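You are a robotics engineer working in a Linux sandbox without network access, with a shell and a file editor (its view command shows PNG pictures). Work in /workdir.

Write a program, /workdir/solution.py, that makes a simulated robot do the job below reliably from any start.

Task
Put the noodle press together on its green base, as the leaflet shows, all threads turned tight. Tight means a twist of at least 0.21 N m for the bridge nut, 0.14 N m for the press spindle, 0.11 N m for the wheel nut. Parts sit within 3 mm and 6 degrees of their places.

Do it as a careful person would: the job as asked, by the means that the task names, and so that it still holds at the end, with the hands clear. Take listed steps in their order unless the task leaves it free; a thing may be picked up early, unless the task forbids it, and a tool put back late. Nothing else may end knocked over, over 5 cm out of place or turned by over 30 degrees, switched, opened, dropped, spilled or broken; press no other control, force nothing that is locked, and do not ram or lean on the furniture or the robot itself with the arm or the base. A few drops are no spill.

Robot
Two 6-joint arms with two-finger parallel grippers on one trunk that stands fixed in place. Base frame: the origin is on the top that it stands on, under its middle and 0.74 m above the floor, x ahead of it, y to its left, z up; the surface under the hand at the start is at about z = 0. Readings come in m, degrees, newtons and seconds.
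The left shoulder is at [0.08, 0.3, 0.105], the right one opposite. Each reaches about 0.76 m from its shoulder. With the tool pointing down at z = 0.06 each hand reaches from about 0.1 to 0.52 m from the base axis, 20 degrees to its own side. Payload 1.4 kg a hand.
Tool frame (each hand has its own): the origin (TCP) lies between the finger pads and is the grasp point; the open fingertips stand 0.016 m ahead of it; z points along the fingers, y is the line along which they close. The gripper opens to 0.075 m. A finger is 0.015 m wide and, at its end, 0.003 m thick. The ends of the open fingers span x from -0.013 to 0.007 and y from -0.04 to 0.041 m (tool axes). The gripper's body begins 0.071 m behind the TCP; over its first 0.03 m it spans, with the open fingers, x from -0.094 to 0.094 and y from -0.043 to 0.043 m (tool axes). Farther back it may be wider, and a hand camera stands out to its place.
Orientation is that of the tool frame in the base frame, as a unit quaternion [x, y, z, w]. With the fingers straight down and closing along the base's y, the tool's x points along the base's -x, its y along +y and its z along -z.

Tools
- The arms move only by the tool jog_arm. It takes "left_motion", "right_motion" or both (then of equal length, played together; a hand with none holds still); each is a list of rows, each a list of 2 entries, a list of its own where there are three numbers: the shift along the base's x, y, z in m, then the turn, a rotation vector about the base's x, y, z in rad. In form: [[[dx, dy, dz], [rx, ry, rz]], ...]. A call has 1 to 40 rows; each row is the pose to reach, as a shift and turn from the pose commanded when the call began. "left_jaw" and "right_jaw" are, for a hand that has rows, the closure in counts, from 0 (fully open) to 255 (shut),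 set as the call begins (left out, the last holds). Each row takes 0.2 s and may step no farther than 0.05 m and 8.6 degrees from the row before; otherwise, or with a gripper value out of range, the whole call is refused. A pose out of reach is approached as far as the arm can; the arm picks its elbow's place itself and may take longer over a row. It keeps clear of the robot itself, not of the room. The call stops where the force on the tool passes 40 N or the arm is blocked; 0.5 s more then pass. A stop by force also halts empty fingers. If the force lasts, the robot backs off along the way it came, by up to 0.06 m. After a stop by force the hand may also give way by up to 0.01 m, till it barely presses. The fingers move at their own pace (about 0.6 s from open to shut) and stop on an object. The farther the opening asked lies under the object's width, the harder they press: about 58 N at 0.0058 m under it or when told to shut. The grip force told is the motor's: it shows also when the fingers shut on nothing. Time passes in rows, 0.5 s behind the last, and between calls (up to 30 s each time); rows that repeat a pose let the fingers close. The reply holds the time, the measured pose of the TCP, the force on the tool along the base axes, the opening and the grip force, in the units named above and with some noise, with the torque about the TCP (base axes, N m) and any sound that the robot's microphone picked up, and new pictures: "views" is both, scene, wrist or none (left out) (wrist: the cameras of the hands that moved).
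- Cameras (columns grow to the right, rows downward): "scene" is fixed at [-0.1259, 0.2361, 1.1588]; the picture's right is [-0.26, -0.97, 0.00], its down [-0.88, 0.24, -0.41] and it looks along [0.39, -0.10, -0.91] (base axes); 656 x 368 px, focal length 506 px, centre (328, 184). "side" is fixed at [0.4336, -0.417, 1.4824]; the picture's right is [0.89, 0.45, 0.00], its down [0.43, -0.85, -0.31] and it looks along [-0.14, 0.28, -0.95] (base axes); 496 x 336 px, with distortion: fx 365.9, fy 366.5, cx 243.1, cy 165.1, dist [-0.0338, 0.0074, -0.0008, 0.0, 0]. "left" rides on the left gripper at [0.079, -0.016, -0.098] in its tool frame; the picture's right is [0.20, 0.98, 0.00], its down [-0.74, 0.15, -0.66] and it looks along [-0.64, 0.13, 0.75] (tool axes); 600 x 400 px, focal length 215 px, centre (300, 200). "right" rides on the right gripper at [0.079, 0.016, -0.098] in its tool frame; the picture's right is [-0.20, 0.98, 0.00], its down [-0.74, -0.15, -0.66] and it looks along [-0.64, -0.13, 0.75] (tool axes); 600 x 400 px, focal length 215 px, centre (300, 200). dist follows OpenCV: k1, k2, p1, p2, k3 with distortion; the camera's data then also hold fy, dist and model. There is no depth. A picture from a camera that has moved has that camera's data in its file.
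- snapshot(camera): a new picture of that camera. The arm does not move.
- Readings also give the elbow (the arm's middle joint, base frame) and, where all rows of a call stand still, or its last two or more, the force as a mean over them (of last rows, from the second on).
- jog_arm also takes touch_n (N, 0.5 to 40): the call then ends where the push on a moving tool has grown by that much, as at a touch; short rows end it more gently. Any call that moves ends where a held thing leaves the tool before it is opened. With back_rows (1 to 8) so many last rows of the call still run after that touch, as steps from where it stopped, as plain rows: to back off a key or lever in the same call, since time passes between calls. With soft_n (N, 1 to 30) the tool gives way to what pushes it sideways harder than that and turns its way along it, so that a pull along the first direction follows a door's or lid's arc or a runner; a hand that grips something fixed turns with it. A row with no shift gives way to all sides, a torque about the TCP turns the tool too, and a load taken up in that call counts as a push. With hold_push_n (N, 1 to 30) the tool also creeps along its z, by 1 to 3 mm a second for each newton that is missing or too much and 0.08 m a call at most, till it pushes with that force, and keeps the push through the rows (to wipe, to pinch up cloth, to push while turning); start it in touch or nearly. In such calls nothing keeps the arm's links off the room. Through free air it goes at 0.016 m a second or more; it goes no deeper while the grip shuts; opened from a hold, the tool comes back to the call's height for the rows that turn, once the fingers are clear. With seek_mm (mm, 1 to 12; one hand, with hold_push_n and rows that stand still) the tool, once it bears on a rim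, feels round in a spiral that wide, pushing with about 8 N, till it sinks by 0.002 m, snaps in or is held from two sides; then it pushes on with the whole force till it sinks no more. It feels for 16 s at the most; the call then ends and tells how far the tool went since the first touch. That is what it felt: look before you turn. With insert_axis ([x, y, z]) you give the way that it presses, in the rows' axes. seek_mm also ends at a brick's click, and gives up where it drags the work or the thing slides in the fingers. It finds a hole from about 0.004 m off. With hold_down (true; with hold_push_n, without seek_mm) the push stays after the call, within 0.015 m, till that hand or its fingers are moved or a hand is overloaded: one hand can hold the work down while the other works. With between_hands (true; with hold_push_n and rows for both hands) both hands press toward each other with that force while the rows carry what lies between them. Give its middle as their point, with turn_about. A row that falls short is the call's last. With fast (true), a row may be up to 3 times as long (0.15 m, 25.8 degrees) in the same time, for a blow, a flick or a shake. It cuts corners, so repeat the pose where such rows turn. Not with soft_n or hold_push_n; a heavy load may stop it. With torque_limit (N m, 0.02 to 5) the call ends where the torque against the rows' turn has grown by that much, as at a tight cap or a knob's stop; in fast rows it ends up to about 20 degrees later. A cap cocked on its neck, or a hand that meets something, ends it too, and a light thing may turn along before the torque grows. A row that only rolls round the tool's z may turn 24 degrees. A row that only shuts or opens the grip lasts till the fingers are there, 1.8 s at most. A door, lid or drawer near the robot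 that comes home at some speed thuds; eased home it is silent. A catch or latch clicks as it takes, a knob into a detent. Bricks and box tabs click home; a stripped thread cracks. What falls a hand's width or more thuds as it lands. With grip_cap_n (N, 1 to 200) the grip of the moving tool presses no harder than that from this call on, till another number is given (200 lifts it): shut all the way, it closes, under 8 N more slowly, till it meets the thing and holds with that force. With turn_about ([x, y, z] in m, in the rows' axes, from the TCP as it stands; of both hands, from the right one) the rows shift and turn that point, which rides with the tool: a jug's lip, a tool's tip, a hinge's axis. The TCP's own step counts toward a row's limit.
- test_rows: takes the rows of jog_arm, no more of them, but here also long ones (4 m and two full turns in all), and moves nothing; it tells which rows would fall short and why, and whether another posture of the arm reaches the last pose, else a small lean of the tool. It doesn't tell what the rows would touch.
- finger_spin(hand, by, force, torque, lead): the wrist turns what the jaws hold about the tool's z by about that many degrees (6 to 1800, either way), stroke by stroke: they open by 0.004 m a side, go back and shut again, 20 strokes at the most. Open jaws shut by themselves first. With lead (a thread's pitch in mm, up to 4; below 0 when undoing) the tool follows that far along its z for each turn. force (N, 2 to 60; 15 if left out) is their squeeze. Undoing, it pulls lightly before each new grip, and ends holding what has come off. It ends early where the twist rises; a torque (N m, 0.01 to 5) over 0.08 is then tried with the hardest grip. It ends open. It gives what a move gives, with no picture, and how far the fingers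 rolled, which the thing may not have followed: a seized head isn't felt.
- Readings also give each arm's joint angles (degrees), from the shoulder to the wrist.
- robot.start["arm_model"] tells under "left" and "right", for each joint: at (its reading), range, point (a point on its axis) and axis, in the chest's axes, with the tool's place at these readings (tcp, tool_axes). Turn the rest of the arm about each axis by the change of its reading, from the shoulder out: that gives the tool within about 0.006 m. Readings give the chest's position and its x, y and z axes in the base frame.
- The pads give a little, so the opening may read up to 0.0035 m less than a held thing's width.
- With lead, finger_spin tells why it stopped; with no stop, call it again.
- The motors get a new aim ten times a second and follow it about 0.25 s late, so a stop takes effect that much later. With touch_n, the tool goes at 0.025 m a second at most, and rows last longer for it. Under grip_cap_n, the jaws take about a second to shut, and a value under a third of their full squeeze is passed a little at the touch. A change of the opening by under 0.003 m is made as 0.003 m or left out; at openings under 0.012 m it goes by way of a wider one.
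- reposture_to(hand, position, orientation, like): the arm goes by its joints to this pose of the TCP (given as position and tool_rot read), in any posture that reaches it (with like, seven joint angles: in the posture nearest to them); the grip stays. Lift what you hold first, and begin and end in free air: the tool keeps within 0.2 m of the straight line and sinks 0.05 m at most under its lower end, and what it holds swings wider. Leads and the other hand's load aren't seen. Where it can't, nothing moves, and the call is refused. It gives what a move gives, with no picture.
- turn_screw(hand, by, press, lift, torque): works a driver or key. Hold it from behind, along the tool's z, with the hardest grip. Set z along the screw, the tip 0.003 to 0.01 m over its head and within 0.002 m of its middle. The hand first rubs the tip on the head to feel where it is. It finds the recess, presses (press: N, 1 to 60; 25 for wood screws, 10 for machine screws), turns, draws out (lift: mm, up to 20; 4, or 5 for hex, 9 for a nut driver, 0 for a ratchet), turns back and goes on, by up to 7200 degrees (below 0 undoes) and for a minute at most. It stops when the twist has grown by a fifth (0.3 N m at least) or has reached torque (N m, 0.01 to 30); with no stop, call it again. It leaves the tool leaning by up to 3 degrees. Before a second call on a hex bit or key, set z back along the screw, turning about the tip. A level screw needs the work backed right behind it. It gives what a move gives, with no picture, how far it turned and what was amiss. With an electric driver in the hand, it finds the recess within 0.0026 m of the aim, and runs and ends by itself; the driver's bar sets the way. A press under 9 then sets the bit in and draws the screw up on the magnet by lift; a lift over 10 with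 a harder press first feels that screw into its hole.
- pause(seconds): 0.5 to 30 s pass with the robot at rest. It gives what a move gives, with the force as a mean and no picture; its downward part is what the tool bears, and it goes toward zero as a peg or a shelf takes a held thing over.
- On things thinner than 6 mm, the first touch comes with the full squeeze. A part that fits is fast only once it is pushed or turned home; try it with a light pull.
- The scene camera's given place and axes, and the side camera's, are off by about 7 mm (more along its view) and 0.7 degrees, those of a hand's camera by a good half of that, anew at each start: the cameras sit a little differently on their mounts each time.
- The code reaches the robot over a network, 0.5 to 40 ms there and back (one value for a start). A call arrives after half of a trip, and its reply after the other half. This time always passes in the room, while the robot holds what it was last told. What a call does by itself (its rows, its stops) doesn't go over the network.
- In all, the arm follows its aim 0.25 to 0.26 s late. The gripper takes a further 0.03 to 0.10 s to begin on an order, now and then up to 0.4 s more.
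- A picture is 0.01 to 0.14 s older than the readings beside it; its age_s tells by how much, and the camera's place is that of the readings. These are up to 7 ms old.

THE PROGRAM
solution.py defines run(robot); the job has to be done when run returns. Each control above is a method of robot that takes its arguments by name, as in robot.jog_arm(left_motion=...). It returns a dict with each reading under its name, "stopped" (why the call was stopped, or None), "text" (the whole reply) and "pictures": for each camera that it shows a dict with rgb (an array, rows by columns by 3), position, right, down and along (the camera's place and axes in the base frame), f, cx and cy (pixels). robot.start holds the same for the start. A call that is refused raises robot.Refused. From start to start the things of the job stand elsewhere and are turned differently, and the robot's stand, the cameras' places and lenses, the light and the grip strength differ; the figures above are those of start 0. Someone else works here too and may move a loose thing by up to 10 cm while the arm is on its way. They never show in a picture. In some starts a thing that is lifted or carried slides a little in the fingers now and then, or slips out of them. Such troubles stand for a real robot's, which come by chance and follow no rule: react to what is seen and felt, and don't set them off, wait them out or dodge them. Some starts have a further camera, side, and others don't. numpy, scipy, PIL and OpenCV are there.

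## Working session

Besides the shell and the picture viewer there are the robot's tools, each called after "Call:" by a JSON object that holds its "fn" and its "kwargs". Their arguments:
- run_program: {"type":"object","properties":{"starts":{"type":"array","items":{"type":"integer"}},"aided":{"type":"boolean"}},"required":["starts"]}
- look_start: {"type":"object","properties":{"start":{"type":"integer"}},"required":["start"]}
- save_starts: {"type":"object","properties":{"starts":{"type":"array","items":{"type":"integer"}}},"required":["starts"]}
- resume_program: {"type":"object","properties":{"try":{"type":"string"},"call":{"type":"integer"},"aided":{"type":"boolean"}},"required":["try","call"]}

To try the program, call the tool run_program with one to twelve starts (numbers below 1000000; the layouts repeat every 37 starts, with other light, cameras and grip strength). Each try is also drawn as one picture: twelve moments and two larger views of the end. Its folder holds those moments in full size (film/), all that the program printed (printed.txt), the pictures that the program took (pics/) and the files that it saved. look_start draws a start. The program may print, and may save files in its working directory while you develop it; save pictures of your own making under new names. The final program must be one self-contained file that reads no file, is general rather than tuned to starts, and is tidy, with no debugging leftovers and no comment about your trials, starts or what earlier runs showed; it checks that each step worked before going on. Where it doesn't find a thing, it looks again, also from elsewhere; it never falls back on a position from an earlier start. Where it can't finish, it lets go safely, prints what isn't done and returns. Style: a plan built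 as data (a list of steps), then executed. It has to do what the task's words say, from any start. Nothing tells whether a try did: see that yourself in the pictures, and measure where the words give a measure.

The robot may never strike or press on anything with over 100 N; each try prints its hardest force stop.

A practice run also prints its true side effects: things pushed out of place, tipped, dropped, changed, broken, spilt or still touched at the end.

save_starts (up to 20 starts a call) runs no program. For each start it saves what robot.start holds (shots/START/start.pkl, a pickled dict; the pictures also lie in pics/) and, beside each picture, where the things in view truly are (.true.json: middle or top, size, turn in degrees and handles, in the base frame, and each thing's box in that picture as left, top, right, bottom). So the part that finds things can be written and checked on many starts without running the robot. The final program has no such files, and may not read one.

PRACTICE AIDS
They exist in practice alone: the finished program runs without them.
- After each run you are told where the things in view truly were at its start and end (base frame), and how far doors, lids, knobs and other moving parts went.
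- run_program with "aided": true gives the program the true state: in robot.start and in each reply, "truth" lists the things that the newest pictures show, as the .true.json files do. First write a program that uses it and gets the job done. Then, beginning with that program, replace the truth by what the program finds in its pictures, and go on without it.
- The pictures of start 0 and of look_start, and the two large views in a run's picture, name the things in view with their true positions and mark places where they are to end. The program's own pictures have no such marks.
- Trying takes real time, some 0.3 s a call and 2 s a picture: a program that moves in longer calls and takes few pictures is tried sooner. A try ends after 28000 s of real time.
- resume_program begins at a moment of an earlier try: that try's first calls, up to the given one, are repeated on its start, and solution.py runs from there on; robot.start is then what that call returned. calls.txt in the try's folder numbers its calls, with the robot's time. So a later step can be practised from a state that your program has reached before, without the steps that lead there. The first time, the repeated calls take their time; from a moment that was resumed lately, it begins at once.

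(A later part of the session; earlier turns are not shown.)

```bash
cd /workdir; cat src/20_shapes.py
```

```text
# ---------------------------------------------------------------- the things

Piece = namedtuple("Piece", "colour x half radius low high bevel bore")


def tube(colour, radius, low, high, bevel=0.8, bore=0.0, x=0.0):
    """A round piece about the z axis; sizes in mm."""
    return Piece(colour, x * MM, None, radius * MM, low * MM, high * MM, bevel * MM, bore * MM)


def slab(colour, half_x, half_y, low, high, bevel=0.8, x=0.0):
    return Piece(colour, x * MM, (half_x * MM, half_y * MM), 0.0, low * MM, high * MM, bevel * MM, 0.0)


ROD_X = 82.0
SHAPES = {
    "base": [slab("green", 110, 70, 0, 16, 1.5), tube("green", 57, 14, 20, bore=53),
             tube("steel", 4, 16, 203, 1, x=ROD_X), tube("steel", 4, 16, 203, 1, x=-ROD_X)],
    "drip pan": [tube("rim", 51.6, 0, 16, bore=49.2)],
    "noodle sieve": [tube("rim", 47.3, 0, 25.5, bore=44.7)],
    "short pillar": [tube("dark", 11.5, 0, 55)],
    "tall pillar": [tube("dark", 11.5, 0, 100)],
    "barrel yoke": [slab("green", 97, 15, 0, 10), tube("green", 34.5, 0, 10, bore=21), tube("green", 33, 8, 16, 1.5, bore=28)],
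    "noodle die": [tube("brass", 27.3, 0, 14, 1.5)],
    "dough barrel": [tube("brass", 23.8, 0, 12), tube("brass", 25, 10, 58), tube("brass", 27, 54, 60)],
    "wooden plunger": [tube("wood", 20, 0, 79, 1.5)],
    "thrust pad": [tube("brass", 9.7, 0, 18, 1.5)],
    "press bridge": [slab("green", 97, 15, 0, 14), tube("brass", 13, 12, 24)],
    "bridge nut": [tube("brass", 14, 0, 20, 1.5)],
    "press spindle": [tube("steel", 5, 0, 32), tube("steel", 13, 30, 49, 1.2), tube("steel", 6.5, 47, 58),
                      tube("steel", 3, 56, 71)],
    "hand wheel": [tube("red", 45.5, 0, 12, 3.5, bore=36)],
    "wheel nut": [tube("dark", 12, 0, 16, 1.5)],
    "wooden block": [tube("wood", 27.7, 0, 36)],
    "leaflet": [slab("", 152, 215, -5, 3, x=150), slab("", 60, 215, -160, 0, x=80)],
    "foot plate": [slab("", 37, 101, 0, 18)],
    "mast foot": [tube("", 57, 0, 90)],
}


def colour_of(kind):
    """The main colour of a kind; things without one are only obstacles."""
    return SHAPES[kind][0].colour


# Outline of the left gripper as its camera sees it (tool frame, mm; the right one is its mirror
# image).  The key tells which way a line slides as the jaws open.
GRIPPER_OUTLINE = {
    1: [[(-27.9, 20.6, -70.2), (7.4, 22.4, -69.55), (8.2, 21.5, -50.6), (8.3, 6.2, -15.1), (7.8, 1.6, 13.0)],
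        [(6.9, -0.4, 13.5), (-5.9, -1.2, 9.7), (-50.0, 1.2, -42.2)],
        [(8.1, -24.0, -65.1), (7.7, -34.0, -65.2)], [(4.0, -35.5, -65.8), (-8.0, -35.5, -65.8)]],
    -1: [[(7.8, -1.6, 13.0), (8.3, -6.2, -15.1), (8.3, -23.3, -56.1), (8.3, -23.3, -63.7), (-24.0, -23.1, -63.8)],
         [(-50.0, -1.2, -42.2), (-5.9, 1.2, 9.7), (6.9, 0.4, 13.5)]],
    0: [[(0.6, -3.0, -71.55), (0.8, -26.0, -71.6)]],
}
# Convex blocks of the gripper that hide things from its camera: (slide, corners).
FINGER = np.array([(8.3, 23.3, -70), (8.3, 23.3, -53), (8, 1.6, 13.5), (7, 0, 13.5), (-6, -1, 10), (-70, 0, -66),
                   (8.3, 0, -70), (-70, 23, -70)])
GRIPPER_BLOCKS = [(1, FINGER), (-1, FINGER * [1, -1, 1]),
                  (1, np.array([(x, y, z) for x in (-25, 8.3) for y in (-35.5, 23) for z in (-72, -65)])),
                  (0, np.array([(x, y, z) for x in (-80, 0.8) for y in (-42, 42) for z in (-105, -71.5)]))]


def on_gripper(hand, points, slide, opening):
    """Points of the tables above in the tool's frame."""
    return (np.asarray(points) * MM + [0, slide * opening / 2, 0]) * [1, SIDE[hand], 1]


def gripper_contour(hand, opening):
    """Points on the gripper's outline and the outline's direction there."""
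    points, tangents = [], []
    for slide, lines in GRIPPER_OUTLINE.items():
        for line in lines:
            corners = on_gripper(hand, line, slide, opening)
            for a, b in zip(corners, corners[1:]):
                for share in np.linspace(0.15, 0.85, int(np.clip(length(b - a) / 0.003, 4, 12))):
                    points.append(a + share * (b - a))
                    tangents.append(unit(b - a) * SIDE[hand])
    return np.array(points), np.array(tangents)


def piece_contour(piece, eye, spacing):
    """Points on a piece's outline as seen from the eye, and the surface normals there."""
    bevel, centre = piece.bevel, np.array([piece.x, 0, 0])
    if piece.half:
        rim, outward = [], []
        for axis in (0, 1):
            along = piece.half[1 - axis] - 2 * bevel
            for sign in (1, -1):
                side = np.zeros((int(np.clip(2 * along / spacing, 3, 30)), 3))
                outward.append(side + sign * np.eye(3)[axis])
                side[:, axis] = sign * (piece.half[axis] - bevel)
                side[:, 1 - axis] = np.linspace(-along, along, len(side) + 2)[1:-1]
                rim.append(side)
        rim, outward = np.vstack(rim), np.vstack(outward)
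    else:
        angles = np.linspace(0, 2 * np.pi, int(np.clip(2 * np.pi * piece.radius / spacing, 12, 64)), endpoint=False)
        outward = np.c_[np.cos(angles), np.sin(angles), 0 * angles]
        rim = centre + outward * (piece.radius - bevel)
        if piece.colour == "rim":
            return outward * (piece.radius + piece.bore) / 2 + piece.high * UP, outward
    points, normals = [], []
    for height, face in ((piece.high - bevel, UP), (piece.low + bevel, -UP)):
        core = rim + height * UP
        sideways, upward = ((eye - core) * outward).sum(1), (eye - core) @ face
        on = sideways * upward < 0
        points.append(core[on])
        normals.append(unit(np.abs(upward[on, None]) * outward[on] + np.abs(sideways[on, None]) * face))
    away = length((eye - centre)[:2])
    if not piece.half and away > 1.1 * piece.radius:
        count = int(np.clip((piece.high - piece.low) * away / length(eye - centre) / spacing, 1, 30))
        heights = np.linspace(piece.low + bevel, piece.high - bevel, 2 * count + 1)[1::2]
        for sign in (1, -1):
            angle = np.arctan2(eye[1], eye[0] - piece.x) + sign * np.arccos(piece.radius / away)
            normal = np.array([np.cos(angle), np.sin(angle), 0])
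            points.append(centre + normal * (piece.radius - bevel) + heights[:, None] * UP)
            normals.append(np.tile(normal, (count, 1)))
    normals = np.vstack(normals)
    return np.vstack(points) + bevel * normals, normals


def piece_entry(piece, eye, points):
    """Where rays from the eye (0) through the points (1) enter the piece; inf where they miss."""
    rays = points - eye
    rays = np.where(np.abs(rays) < 1e-9, 1e-9, rays)
    bounds = [(2, piece.low, piece.high)]
    if piece.half:
        bounds += [(0, piece.x - piece.half[0], piece.x + piece.half[0]), (1, -piece.half[1], piece.half[1])]
        enter, leave = np.zeros(len(rays)), np.full(len(rays), np.inf)
    else:
        start = eye[:2] - [piece.x, 0]
        a, b = (rays[:, :2] ** 2).sum(1), rays[:, :2] @ start
        root = np.sqrt(np.maximum(b * b - a * (start @ start - piece.radius**2), 0))
        enter, leave = np.maximum((-b - root) / a, 0), (-b + root) / a
    for axis, low, high in bounds:
        first, second = (low - eye[axis]) / rays[:, axis], (high - eye[axis]) / rays[:, axis]
        enter = np.maximum(enter, np.minimum(first, second))
        leave = np.minimum(leave, np.maximum(first, second))
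    return np.where(enter < leave, enter, np.inf)


def piece_distance(piece, points):
    """Signed distance of points from a piece."""
    if piece.half:
        gaps = [np.abs(points[..., 0] - piece.x) - piece.half[0], np.abs(points[..., 1]) - piece.half[1]]
    else:
        out = np.hypot(points[..., 0] - piece.x, points[..., 1])
        gaps = [np.maximum(out - piece.radius, piece.bore - out) if piece.bore else out - piece.radius]
    gaps = np.stack(gaps + [np.maximum(points[..., 2] - piece.high, piece.low - points[..., 2])])
    return np.sqrt((np.maximum(gaps, 0) ** 2).sum(0)) + np.minimum(gaps.max(0), 0)


@lru_cache(None)
def bounding_ball(kind):
    top = max(piece.high for piece in SHAPES[kind])
    wide = max(abs(piece.x) + (np.hypot(*piece.half) if piece.half else piece.radius) for piece in SHAPES[kind])
    return UP * top / 2, np.hypot(wide, top / 2)


def ball_row(start, end, radius, count):
    return np.c_[np.linspace(start, end, count), np.linspace(*np.broadcast_to(radius, 2), count)] * MM


# The robot as balls (x, y, z, radius), by link.
LINK_BALLS = {
    1: ball_row((0, 0, 40), (0, 0, 264), (42, 52), 6),
    2: np.vstack([ball_row((20, 0, 50), (245, 0, 60), (42, 40), 7)]),
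    3: np.vstack([ball_row((35, 0, 35), (74, 0, 70), 38, 3), ball_row((74, 0, 35), (74, 0, 0), 36, 2)]),
}
PALM_BALLS = np.vstack([ball_row((-44, 0, -135), (-44, 0, -108), 36, 2)]
                       + [ball_row((x, -30, -84), (x, 30, -84), 15, 4) for x in (-80, -57, -33, -10)])
CAMERA_BALLS = np.vstack([ball_row((-10, -6, -125), (70, -16, -108), 8, 8), [[0.084, -0.017, -0.104, 0.017]]])
FINGER_BALLS = np.vstack([ball_row((4, 2, 11), (4, 3, -16), (4, 4.5), 5), ball_row((-5, 2, 9), (-21, 3, -14), (4, 5), 5),
                          ball_row((1, 6, -27), (-3, 11, -60), (7, 13), 4),
                          ball_row((-28, 6, -26), (-56, 11, -62), (7, 12), 4),
                          ball_row((-9, 3, -13), (-28, 11, -60), (5, 13), 4)])
HAND_HULL = np.array([(-40, 0, -100, 75), (-15, 0, -35, 65), (70, 0, -105, 45)]) * MM
MAST_BALLS = np.vstack([ball_row((0, 0, 15), (0, 0, 70), (55, 45), 2), ball_row((0, 0, 120), (-40, 0, 600), (45, 110), 7)])


def hand_balls(hand, opening):
    """The gripper and its camera as balls in the tool's frame; the fingers come last."""
    finger = FINGER_BALLS + [0, opening / 2, 0, 0]
    return np.vstack([PALM_BALLS, CAMERA_BALLS * [1, SIDE[hand], 1, 1], finger, finger * [1, -1, 1, 1]])


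def place_balls(pose, balls):
    centres = carry(pose, balls[:, :3])
    return np.concatenate([centres, np.broadcast_to(balls[:, 3:], centres.shape[:-1] + (1,))], -1)


def arm_balls(links):
    return np.concatenate([place_balls(links[i], balls) for i, balls in LINK_BALLS.items()], -2)


def foot_balls(hand):
    x, y, _ = arm_root(hand) / MM
    return ball_row((x, y, 20), (x + 15, y, 105), 52, 3)
```

```bash
cd /workdir; cat src/30_vision.py
```

```text
# ---------------------------------------------------------------- pictures

def camera_mount(hand):
    side = SIDE[hand]
    axes = np.array([[0.203 * side, 0.9792, 0.0005], [-0.738, 0.153 * side, -0.657], [-0.6434, 0.133 * side, 0.754]])
    return make_pose([0.0787, -0.0162 * side, -0.0977], Rotation.from_matrix(axes.T).as_matrix())


def sample(image, pixels, mode=cv2.INTER_LINEAR):
    """Values of an image at an array (n x m x 2) of picture coordinates."""
    pixels = (pixels - 0.5).astype(np.float32)
    return cv2.remap(image, pixels[..., 0], pixels[..., 1], mode, borderMode=cv2.BORDER_REPLICATE)


SHINY = {"steel", "rim"}


def likeness(colour, rgb):
    """How much (0 to 1) colours look like a material; the table is about (1, 1, 1)."""
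    red, green, blue = rgb[..., 0], rgb[..., 1], rgb[..., 2]
    warmth, verdure = (red - blue) / (red + 0.1), (green - red) / (green + 0.1)
    if colour == "green":
        return ramp(verdure, 0.14, 0.26) * ramp((green - blue) / (green + 0.1), 0.0, 0.08)
    if colour == "dark":
        return ramp(np.maximum(red, green), 0.62, 0.42) * ramp(warmth, 0.35, 0.2) * ramp(verdure, 0.24, 0.14)
    hue = (green - blue) / np.maximum(red - blue, 0.02)
    if colour == "red":
        return ramp(warmth, 0.25, 0.42) * ramp(hue, 0.3, 0.18)
    if colour == "wood":
        return ramp(warmth, 0.2, 0.34) * ramp(hue, 0.2, 0.32) * ramp(hue, 0.68, 0.56)
    return ramp(warmth, 0.25, 0.45) * ramp(hue, 0.46, 0.6)


class View:
    """One picture, with what the arms read when it was taken."""

    def __init__(self, camera, picture, stances):
        self.camera, self.stances = camera, stances
        self.raw = np.asarray(picture["rgb"])
        self.focal = np.array([picture["f"], picture.get("fy", picture["f"])])
        self.centre = np.array([picture["cx"], picture["cy"]])
        self.bulge = picture["dist"][:2] if "dist" in picture else (0.0, 0.0)
        self.size = np.array(self.raw.shape[1::-1])
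        self.rgb = self.open = None

    def develop(self, white):
        self.rgb = self.raw.astype(np.float32) / np.float32(white)

    def project(self, points):
        """Picture coordinates of points in the camera's frame."""
        flat = np.clip(points[..., :2] / np.maximum(points[..., 2:], 0.005), -20, 20)
        square = np.minimum((flat * flat).sum(-1, keepdims=True), 1.5)
        return flat * (1 + square * (self.bulge[0] + square * self.bulge[1])) * self.focal + self.centre

    def rays(self, pixels):
        flat = (pixels - self.centre) / self.focal
        square = (flat * flat).sum(-1, keepdims=True)
        flat = flat / (1 + square * (self.bulge[0] + square * self.bulge[1]))
        return unit(np.concatenate([flat, np.ones_like(square)], -1))

    def mask_gripper(self, mount):
        """Notes which pixels show the room, not the camera's own gripper."""
        hidden = np.zeros(self.raw.shape[:2], np.uint8)
        if mount is not None:
            for slide, corners in GRIPPER_BLOCKS:
                points = on_gripper(self.camera, corners, slide, self.stances[self.camera].opening)
                pixels = self.project(carry(inverse(mount), points))
                cv2.fillConvexPoly(hidden, cv2.convexHull(pixels.astype(np.int32)), 1)
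        hidden[[0, -1]] = hidden[:, [0, -1]] = 1
        self.open = cv2.distanceTransform(1 - hidden, cv2.DIST_L2, 3)

    def is_open(self, pixels, margin=3.0):
        column, row = np.moveaxis(np.clip(pixels, 0, self.size - 1).astype(int), -1, 0)
        return self.open[row, column] > margin

    def edge_scores(self, pixels, normals, colours, reach, distance=1.0):
        """Along each normal: the offsets, how well an outline fits at each, and the contrast."""
        offsets = np.arange(-reach - 3, reach + 3.1, 0.5)
        line = pixels[:, None] + normals[:, None] * offsets[:, None]
        aside = normals[:, None, ::-1] * [0.8, -0.8]
        rgb = (sample(self.rgb, line - aside) + sample(self.rgb, line) + sample(self.rgb, line + aside)) / 3
        contrast = 2 * length(gaussian_filter1d(rgb, 1.2, axis=1, order=1))[:, 6:-6]
        score = contrast / (contrast + 0.1)
        for colour in set(colours) - {"steel"}:
            rows = colours == colour
            if colour == "gripper":
                grey = rgb[rows].mean(-1)
                score[rows] *= grey[:, 9:-3] > grey[:, 3:-9]
            elif colour == "rim":
                half = int(np.clip(2.5 + 2.5 * MM * self.focal[0] / distance, 3, 6))
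                grey = gaussian_filter1d(rgb[rows].mean(-1), half / 4, axis=1)
                rises = [grey - np.roll(grey, by, 1) for by in (half, -half)]
                contrast[rows] = np.maximum(0.2 * sum(rises) + 0.6 * np.minimum(*rises), 0)[:, 6:-6]
                score[rows] = contrast[rows] / (contrast[rows] + 0.05)
            else:
                like = likeness(colour, rgb[rows])
                score[rows] *= np.maximum(like[:, 3:-9], like[:, 1:-11]) * (1 - 0.9 * like[:, 11:-1])
        return offsets[6:-6], score, contrast


# ---------------------------------------------------------------- what is believed, and how surely

class Belief:
    """A joint Gaussian over named blocks of unknowns."""

    def __init__(self):
        self.index, self.mean, self.cov = {}, np.zeros(0), np.zeros((0, 0))

    def __getitem__(self, key):
        return self.mean[self.index[key]]

    def put(self, key, spread, slope=None):
        """(Re)starts a block at zero: slope times the present errors, plus noise of its own."""
        noise = np.diag(np.square(spread)) if np.ndim(spread) == 1 else spread
        count = len(self.mean)
        slope = np.zeros((len(noise), count)) if slope is None else slope
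        shared = slope @ self.cov
        self.cov = np.block([[self.cov, shared.T], [shared, shared @ slope.T + noise]])
        self.mean = np.r_[self.mean, np.zeros(len(noise))]
        self.index[key] = np.arange(count, len(self.mean))
        self.drop()

    def blur(self, key, spread):
        self.cov[self.index[key], self.index[key]] += np.square(spread)

    def drop(self, *keys):
        for key in keys:
            self.index.pop(key, None)
        kept = np.sort(np.concatenate(list(self.index.values())))
        self.mean, self.cov = self.mean[kept], self.cov[np.ix_(kept, kept)]
        self.index = {key: np.searchsorted(kept, rows) for key, rows in self.index.items()}


@dataclass(eq=False)
class Stance:
    """One resting posture of an arm."""
    hand: str
    q: np.ndarray
    opening: float


@dataclass(eq=False)
class Thing:
    """A thing whose pose is its anchor, in the base frame or its holder's, plus a believed error."""
    kind: str
    anchor: np.ndarray
    holder: str = None
    fitted: bool = False


Outline = namedtuple("Outline", "points pixels normals colours pieces facing")
Match = namedtuple("Match", "view thing points normals targets weights expected detail")

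# An arm's errors: joint offsets, skew of the tool, skew of the whole arm, sag per metre of lever.
ARM_SPREAD = np.r_[np.array([0.4, 0.7, 0.3, 3.2, 1.9, 3.4]) * DEG, spread_of(0.6, 0.15), spread_of(3, 0.7),
                   np.array([0.7, 0.7, 2, 2]) * DEG]
MOUNT_SPREAD = np.r_[2.7 * MM, 2.7 * MM, 4.7 * MM, np.full(3, 0.25 * DEG)]
STANCE_SPREAD = np.full(6, 0.08 * DEG)


def levers(links):
    """The levers on which the gripper's weight acts at the four middle joints."""
    body = carry(links[-1], np.array([[-0.03, 0, -0.1]]))[..., 0, :]
    return np.stack([np.cross(body - links[i][..., :3, 3], links[i][..., :3, JOINT_AXES[i]])[..., 2]
                     for i in range(1, 5)], -1)


def working_pose(hand):
    return shift(0.4, 0.3 * SIDE[hand], 0.1) @ turn(1, np.pi)


def arm_doubt(hand):
    """Covariance of an arm's errors; they nearly cancel in the tool's position at its working pose."""
    pose = working_pose(hand)
    mix = np.eye(len(ARM_SPREAD))
    moves = np.linalg.solve(twists(np.eye(3), pose[:3, 3]), joint_twists(link_poses(hand, solve_joints(hand, pose))))
    mix[12:15, :6] = -moves[:3]
    return mix * ARM_SPREAD**2 @ mix.T


def arm_skews(hand, error):
    pivot = shift(*working_pose(hand)[:3, 3])
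    return nudged(pivot, error[..., 12:18]) @ inverse(pivot), nudged(np.eye(4), error[..., 6:12])


def joint_errors(hand, q, error):
    return error[..., :6] + (error[..., 18:] * levers(link_poses(hand, q))) @ np.eye(6)[1:5]


def true_links(hand, q, error):
    """True poses of the links and the tool, given the joints' readings and the arm's errors."""
    whole, tool = arm_skews(hand, error)
    links = [whole @ link for link in link_poses(hand, q + joint_errors(hand, q, error))]
    return links[:6] + [links[6] @ tool]


def true_joints(hand, pose, error):
    """The joints' readings at which the tool truly has the pose."""
    whole, tool = arm_skews(hand, error)
    q = solve_joints(hand, inverse(whole) @ pose @ inverse(tool))
    return q - joint_errors(hand, q - error[:6], error)


class World:
    """The things, the arms' errors and the cameras' mounts, all estimated together from outlines."""

    def __init__(self):
        self.belief, self.things, self.stances = Belief(), [], {}
        self.mounts = {hand: camera_mount(hand) for hand in SIDE}
        self.white = {}
        for hand in SIDE:
            self.belief.put(("arm", hand), arm_doubt(hand))
            self.belief.put(("mount", hand), MOUNT_SPREAD)
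            self.add("foot plate", shift(*arm_root(hand)[:2]), spread_of(1, 1))
        self.add("mast foot", np.eye(4), spread_of(1, 1))

    def note(self, reply, keep=False):
        """Takes in the arms' readings; keep lets earlier views still be fitted."""
        for hand in SIDE:
            new, old = Stance(hand, read_joints(hand, reply), reply[hand + "_gripper_width"]), self.stances.get(hand)
            slope, kept = np.zeros((6, len(self.belief.mean))), 0.0
            if old:
                kept = 0.98 * np.exp(-length(new.q - old.q) / 0.5)
                slope[:, self.belief.index[old]] = kept * np.eye(6)
            error = slope @ self.belief.mean
            self.belief.put(new, STANCE_SPREAD * np.sqrt(1 - kept**2), slope)
            self.belief.mean[self.belief.index[new]] = error
            self.stances = {**self.stances, hand: new}
        if not keep:
            self.belief.drop(*[key for key in self.belief.index
                               if isinstance(key, Stance) and key is not self.stances[key.hand]])

    def add(self, kind, pose, spread):
        thing = Thing(kind, pose)
        self.things.append(thing)
        self.belief.put(thing, spread)
        return thing

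    def put(self, thing, pose, spread):
        thing.anchor, thing.holder = pose, None
        self.belief.put(thing, spread)

    def hand_over(self, thing, holder, spread):
        """From now on the thing rides with this hand, or stands still."""
        (pose, slope), (frame, frame_slope) = self.thing_at(thing), self.frame_at(self.stances.get(holder))
        thing.anchor, thing.holder = inverse(frame) @ pose, holder
        self.belief.put(thing, spread, np.linalg.solve(twists(frame[:3, :3], pose[:3, 3]), slope - frame_slope))

    def remove(self, thing):
        self.things.remove(thing)
        self.belief.drop(thing)

    # Each of the next methods gives a pose and how it moves with the unknowns (6 x n).

    def arm_at(self, hand, q):
        """Where the tool truly is when the joints read q."""
        error, columns = self.belief["arm", hand], self.belief.index["arm", hand]
        links = true_links(hand, q, error)
        pose, axes = links[-1], joint_twists(links)
        slope = np.zeros((6, len(self.belief.mean)))
        slope[:, columns] = np.c_[axes, twists(pose[:3, :3], pose[:3, 3]),
                                  twists(np.eye(3), working_pose(hand)[:3, 3] + error[12:15]), axes[:, 1:5] * levers(links)]
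        return pose, slope

    def tool_at(self, stance):
        pose, slope = self.arm_at(stance.hand, stance.q + self.belief[stance])
        slope[:, self.belief.index[stance]] = slope[:, self.belief.index["arm", stance.hand][:6]]
        return pose, slope

    def camera_at(self, view):
        pose, slope = self.frame_at(view.stances.get(view.camera))
        pose = pose @ self.mount(view.camera)
        slope[:, self.belief.index["mount", view.camera]] = twists(pose[:3, :3], pose[:3, 3])
        return pose, slope

    def thing_at(self, thing, stances=None):
        frame, slope = self.frame_at((stances or self.stances).get(thing.holder))
        pose = frame @ self.local(thing)
        slope[:, self.belief.index[thing]] = twists(frame[:3, :3], pose[:3, 3])
        return pose, slope

    def frame_at(self, stance):
        return self.tool_at(stance) if stance else (np.eye(4), np.zeros((6, len(self.belief.mean))))

    def mount(self, camera):
        return self.mounts[camera] @ nudged(np.eye(4), self.belief["mount", camera])

    def local(self, thing):
        return nudged(thing.anchor, self.belief[thing])

    def pose(self, thing):
        return self.thing_at(thing)[0] if thing.holder else self.local(thing)

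    def tool(self, hand):
        return self.tool_at(self.stances[hand])[0]

    def view(self, camera, picture):
        """Prepares a picture: its colours are scaled so that the table is white."""
        if camera not in self.mounts:
            axes = np.array([picture["right"], picture["down"], picture["along"]]).T
            self.mounts[camera] = make_pose(picture["position"], Rotation.from_matrix(axes).as_matrix())
            self.belief.put(("mount", camera), 1.8 * MOUNT_SPREAD)
        view = View(camera, picture, self.stances)
        view.mask_gripper(self.mount(camera) if camera in SIDE else None)
        pose = self.camera_at(view)[0]
        pixels = np.mgrid[4:view.size[0]:8, 4:view.size[1]:8].reshape(2, -1).T
        rays = view.rays(pixels) @ pose[:3, :3].T
        spots = pose[:3, 3] - rays * pose[2, 3] / np.minimum(rays[:, 2:], -1e-3)
        rgb = cv2.blur(view.raw, (3, 3))[pixels[:, 1], pixels[:, 0]].astype(float)
        plain = (rgb.min(1) > 0.72 * rgb.max(1)) & (rgb[:, 1] < 1.12 * rgb[:, 0]) & (rgb.max(1) < 248) & (rgb.min(1) > 60)
        table = rgb[plain & view.is_open(pixels, 12) & (length(spots[:, :2] - [0.33, 0]) < 0.6)]
        if len(table) > 100 or camera not in self.white:
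            self.white[camera] = np.median(table if len(table) else rgb, 0)
        view.develop(self.white[camera])
        return view

    def outlines(self, view, things):
        """For each thing the part of its outline that the view should show."""
        camera = self.camera_at(view)[0]
        eye, seen = camera[:3, 3], inverse(camera)
        poses = {thing: self.thing_at(thing, view.stances)[0] for thing in dict.fromkeys([*self.things, *things])}
        eyes = {thing: carry(inverse(pose), eye[None])[0] for thing, pose in poses.items()}
        ways = np.array([carry(pose, bounding_ball(thing.kind)[0][None])[0] - eye for thing, pose in poses.items()])
        spans = np.array([bounding_ball(thing.kind)[1] for thing in poses]) / length(ways)
        spans = np.where(spans < 1, np.arcsin(np.minimum(spans, 1)), np.pi)
        crossing = dict(zip(poses, np.arccos(np.clip(unit(ways) @ unit(ways).T, -1, 1)) < spans + spans[:, None]))
        robot, outlines = self.robot_balls(view), {}
        for thing in [thing for thing in things if colour_of(thing.kind)]:
            pieces = SHAPES[thing.kind]
            pixel = max(length(eyes[thing] - 2 * bounding_ball(thing.kind)[0]), 0.05) / view.focal[0]
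            contours = [piece_contour(piece, eyes[thing], 3 * pixel) for piece in pieces]
            points, facing = (np.vstack(values) for values in zip(*contours))
            which = np.repeat(np.arange(len(pieces)), [len(contour[0]) for contour in contours])
            colours = np.array([piece.colour for piece in pieces])[which]
            placed = carry(poses[thing], points)
            beside = placed + facing @ poses[thing][:3, :3].T * 1.5 * length(placed - eye)[:, None] / view.focal[0]
            pixels = view.project(carry(seen, placed))
            shown = (carry(seen, placed)[:, 2] > 0.02) & view.is_open(pixels) & ~balls_hide(robot, eye, placed)
            for other in compress(poses, crossing[thing] & shown.any()):
                local = carry(inverse(poses[other]), beside)
                for piece in SHAPES[other.kind]:
                    alike = (colours == piece.colour) & (piece.colour not in SHINY)
                    if other is not thing or piece.colour != "rim":
                        shown &= piece_entry(piece, eyes[other], local) >= np.where(alike, np.inf, 1)
            if shown.sum() >= 5:
                along = view.project(carry(seen, placed + 1e-4 * unit(np.cross(beside - placed, placed - eye)))) - pixels
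                normals = unit(along)[:, ::-1] * [-1, 1]
                outlines[thing] = Outline(*(values[shown] for values in (points, pixels, normals, colours, which, facing)))
        return outlines

    def robot_balls(self, view):
        balls = [MAST_BALLS[:3]]
        for hand, stance in view.stances.items():
            balls += [foot_balls(hand), arm_balls(link_poses(hand, stance.q))]
            if hand != view.camera:
                balls.append(place_balls(self.tool_at(stance)[0], hand_balls(hand, stance.opening)))
        return np.vstack(balls)

    def pixel_slopes(self, view, camera, points, normals):
        """How far points (base frame) move along picture normals for a motion against the camera."""
        seen = carry(inverse(camera), points)
        depth, scaled = np.maximum(seen[:, 2:], 0.005), normals * view.focal
        pull = np.c_[scaled / depth, -(scaled * seen[:, :2]).sum(1, keepdims=True) / depth**2] @ camera[:3, :3].T
        return view.project(seen), np.c_[pull, np.cross(points, pull)]

    def match(self, view, thing, outline, least_reach=0.0):
        """Finds the outline in the picture: first as a whole, then point by point."""
        points, pixels, normals, colours, pieces, detail = outline
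        (camera, camera_slope), (pose, slope) = self.camera_at(view), self.thing_at(thing, view.stances)
        middle = np.tile(carry(pose, points).mean(0), (2, 1))
        moves = self.pixel_slopes(view, camera, middle, np.eye(2))[1] @ (slope - camera_slope)
        doubt = moves @ self.belief.cov @ moves.T + np.eye(2) * (0.7**2 + (least_reach / 3) ** 2)
        reach = int(np.clip(3 * np.sqrt(np.linalg.eigvalsh(doubt)[1]), 2, 30))
        offsets, score, contrast = view.edge_scores(pixels, normals, colours, reach + 4, length(middle[0] - camera[:3, 3]))
        shifts = np.mgrid[-reach:reach + 1, -reach:reach + 1].reshape(2, -1).T
        shifts = shifts[length(shifts) <= reach]
        columns = np.rint(2 * (shifts @ normals.T - offsets[0])).astype(int)
        total = score[np.arange(len(score)), columns].mean(1)
        best = shifts[np.argmax(total - 0.012 * (shifts @ np.linalg.inv(doubt) * shifts).sum(1))]
        found, weights = nearest_edges(offsets, score, contrast, normals @ best, 1.5 + 0.08 * reach)
        return Match(view, thing, points, normals, (pixels * normals).sum(1) + found, weights, len(points), (pieces, detail))

    def misfit(self, match, camera=None):
        """A match's distances (px) from the believed outline, and their slopes."""
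        camera, camera_slope = camera or self.camera_at(match.view)
        pose, slope = (self.thing_at(match.thing, match.view.stances) if match.thing
                       else self.tool_at(match.view.stances[match.view.camera]))
        pixels, pull = self.pixel_slopes(match.view, camera, carry(pose, match.points), match.normals)
        return (pixels * match.normals).sum(1) - match.targets, pull, slope - camera_slope

    def adjust(self, prior, matches, softness):
        """Sets the belief to the prior (mean, information) improved by the matches."""
        for width in (3 * softness, 1.5 * softness, softness):
            information, push = prior[1].copy(), prior[1] @ (self.belief.mean - prior[0])
            cameras = {view: self.camera_at(view) for view in {match.view for match in matches}}
            for match in matches:
                miss, pull, slope = self.misfit(match, cameras[match.view])
                weights = match.weights / (1 + (miss / width) ** 2) ** 2 / 0.35**2
                # A whole outline may be seen a little shifted or swollen.
                terms = np.c_[pull, miss, match.normals, np.ones(len(miss))]
                sums = terms.T @ (terms * weights[:, None])
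                sums = sums[:7, :7] - sums[:7, 7:] @ np.linalg.solve(sums[7:, 7:] + np.eye(3) / 0.15**2, sums[7:, :7])
                used = np.flatnonzero(np.abs(slope).sum(0))
                information[np.ix_(used, used)] += slope[:, used].T @ sums[:6, :6] @ slope[:, used]
                push += slope.T @ sums[:6, 6]
            factor = cho_factor(information)
            self.belief.mean = self.belief.mean - cho_solve(factor, push)
        self.belief.cov = cho_solve(factor, np.eye(len(push)))

    def prior(self):
        return self.belief.mean.copy(), cho_solve(cho_factor(self.belief.cov), np.eye(len(self.belief.mean)))

    def support(self, match):
        """The share of an outline that was found where it is now believed to be."""
        return float(((np.abs(self.misfit(match)[0]) < 1.0) & (match.weights > 0)).mean())

    def fit(self, views, rounds=3, prior=None, least_reach=0.0):
        """Improves the belief by the outlines in the views; returns the matches."""
        prior = prior or self.prior()
        for left in range(rounds)[::-1]:
            matches = [self.match(view, thing, outline, least_reach * left / rounds)
                       for view in views for thing, outline in self.outlines(view, self.things).items()]
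            good = [match for match in matches
                    if ((match.weights > 0).mean() if left else self.support(match)) > 0.4]
            self.adjust(prior, good, 1.0 + 1.5 * left)
        return matches

    def fit_mount(self, views):
        """Finds how a hand's camera sits on its gripper from the gripper's outline."""
        hand, prior = views[0].camera, self.prior()
        points, tangents = gripper_contour(hand, views[0].stances[hand].opening)

        def outline():
            seen = inverse(self.mount(hand))
            pixels = views[0].project(carry(seen, points))
            return pixels, unit(views[0].project(carry(seen, points + 1e-4 * tangents)) - pixels)[:, ::-1] * [-1, 1]

        trials = np.mgrid[-10:10.1:1, -10:10.1:1, -16:16.1:1.6].reshape(3, -1).T * MM
        pixels = views[0].project(carry(inverse(self.mounts[hand]), points) - trials[:, None])
        shade = cv2.GaussianBlur(np.mean([np.log(view.rgb.mean(2) + 0.1) for view in views], 0), (0, 0), 2)
        rise = (sample(np.dstack(np.gradient(shade)[::-1]), pixels) * outline()[1]).sum(2)
        self.belief.mean[self.belief.index["mount", hand][:3]] = trials[np.clip(rise, -0.02, 0.06).mean(1).argmax()]
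        for reach in (4, 3, 2):
            pixels, normals = outline()
            scores = [view.edge_scores(pixels, normals, np.full(len(points), "gripper"), reach) for view in views]
            offsets, score, contrast = (np.mean(values, 0) for values in zip(*scores))
            found, weights = nearest_edges(offsets, score, contrast, np.zeros(len(points)), reach)
            self.adjust(prior, [Match(views[0], None, points, normals, (pixels * normals).sum(1) + found, weights, 0, None)],
                        reach / 3)
        for view in views:
            view.mask_gripper(self.mount(hand))


def balls_hide(balls, eye, points):
    centres = balls[:, :3] - eye
    along = unit(points - eye) @ centres.T
    return ((along > 0) & (along < length(points - eye)[:, None])
            & (length(centres) ** 2 - along**2 < balls[:, 3] ** 2)).any(1)


def nearest_edges(offsets, score, contrast, expected, width):
    """For each row the best edge near the expected offset, and its weight (0: none)."""
    peak = np.zeros(score.shape, bool)
    peak[:, 1:-1] = (contrast[:, 1:-1] > contrast[:, :-2]) & (contrast[:, 1:-1] >= contrast[:, 2:])
    merit = score * peak * np.exp(-0.5 * ((offsets - expected[:, None]) / width) ** 2)
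    rows, best = np.arange(len(score)), np.clip(merit.argmax(1), 1, len(offsets) - 2)
    before, at, after = (contrast[rows, best + i] for i in (-1, 0, 1))
    fine = np.clip(0.25 * (before - after) / np.minimum(before - 2 * at + after, -1e-9), -0.5, 0.5)
    return offsets[best] + fine, np.where(merit[rows, best] > 0.15, ramp(score[rows, best], 0.25, 0.7), 0)
```

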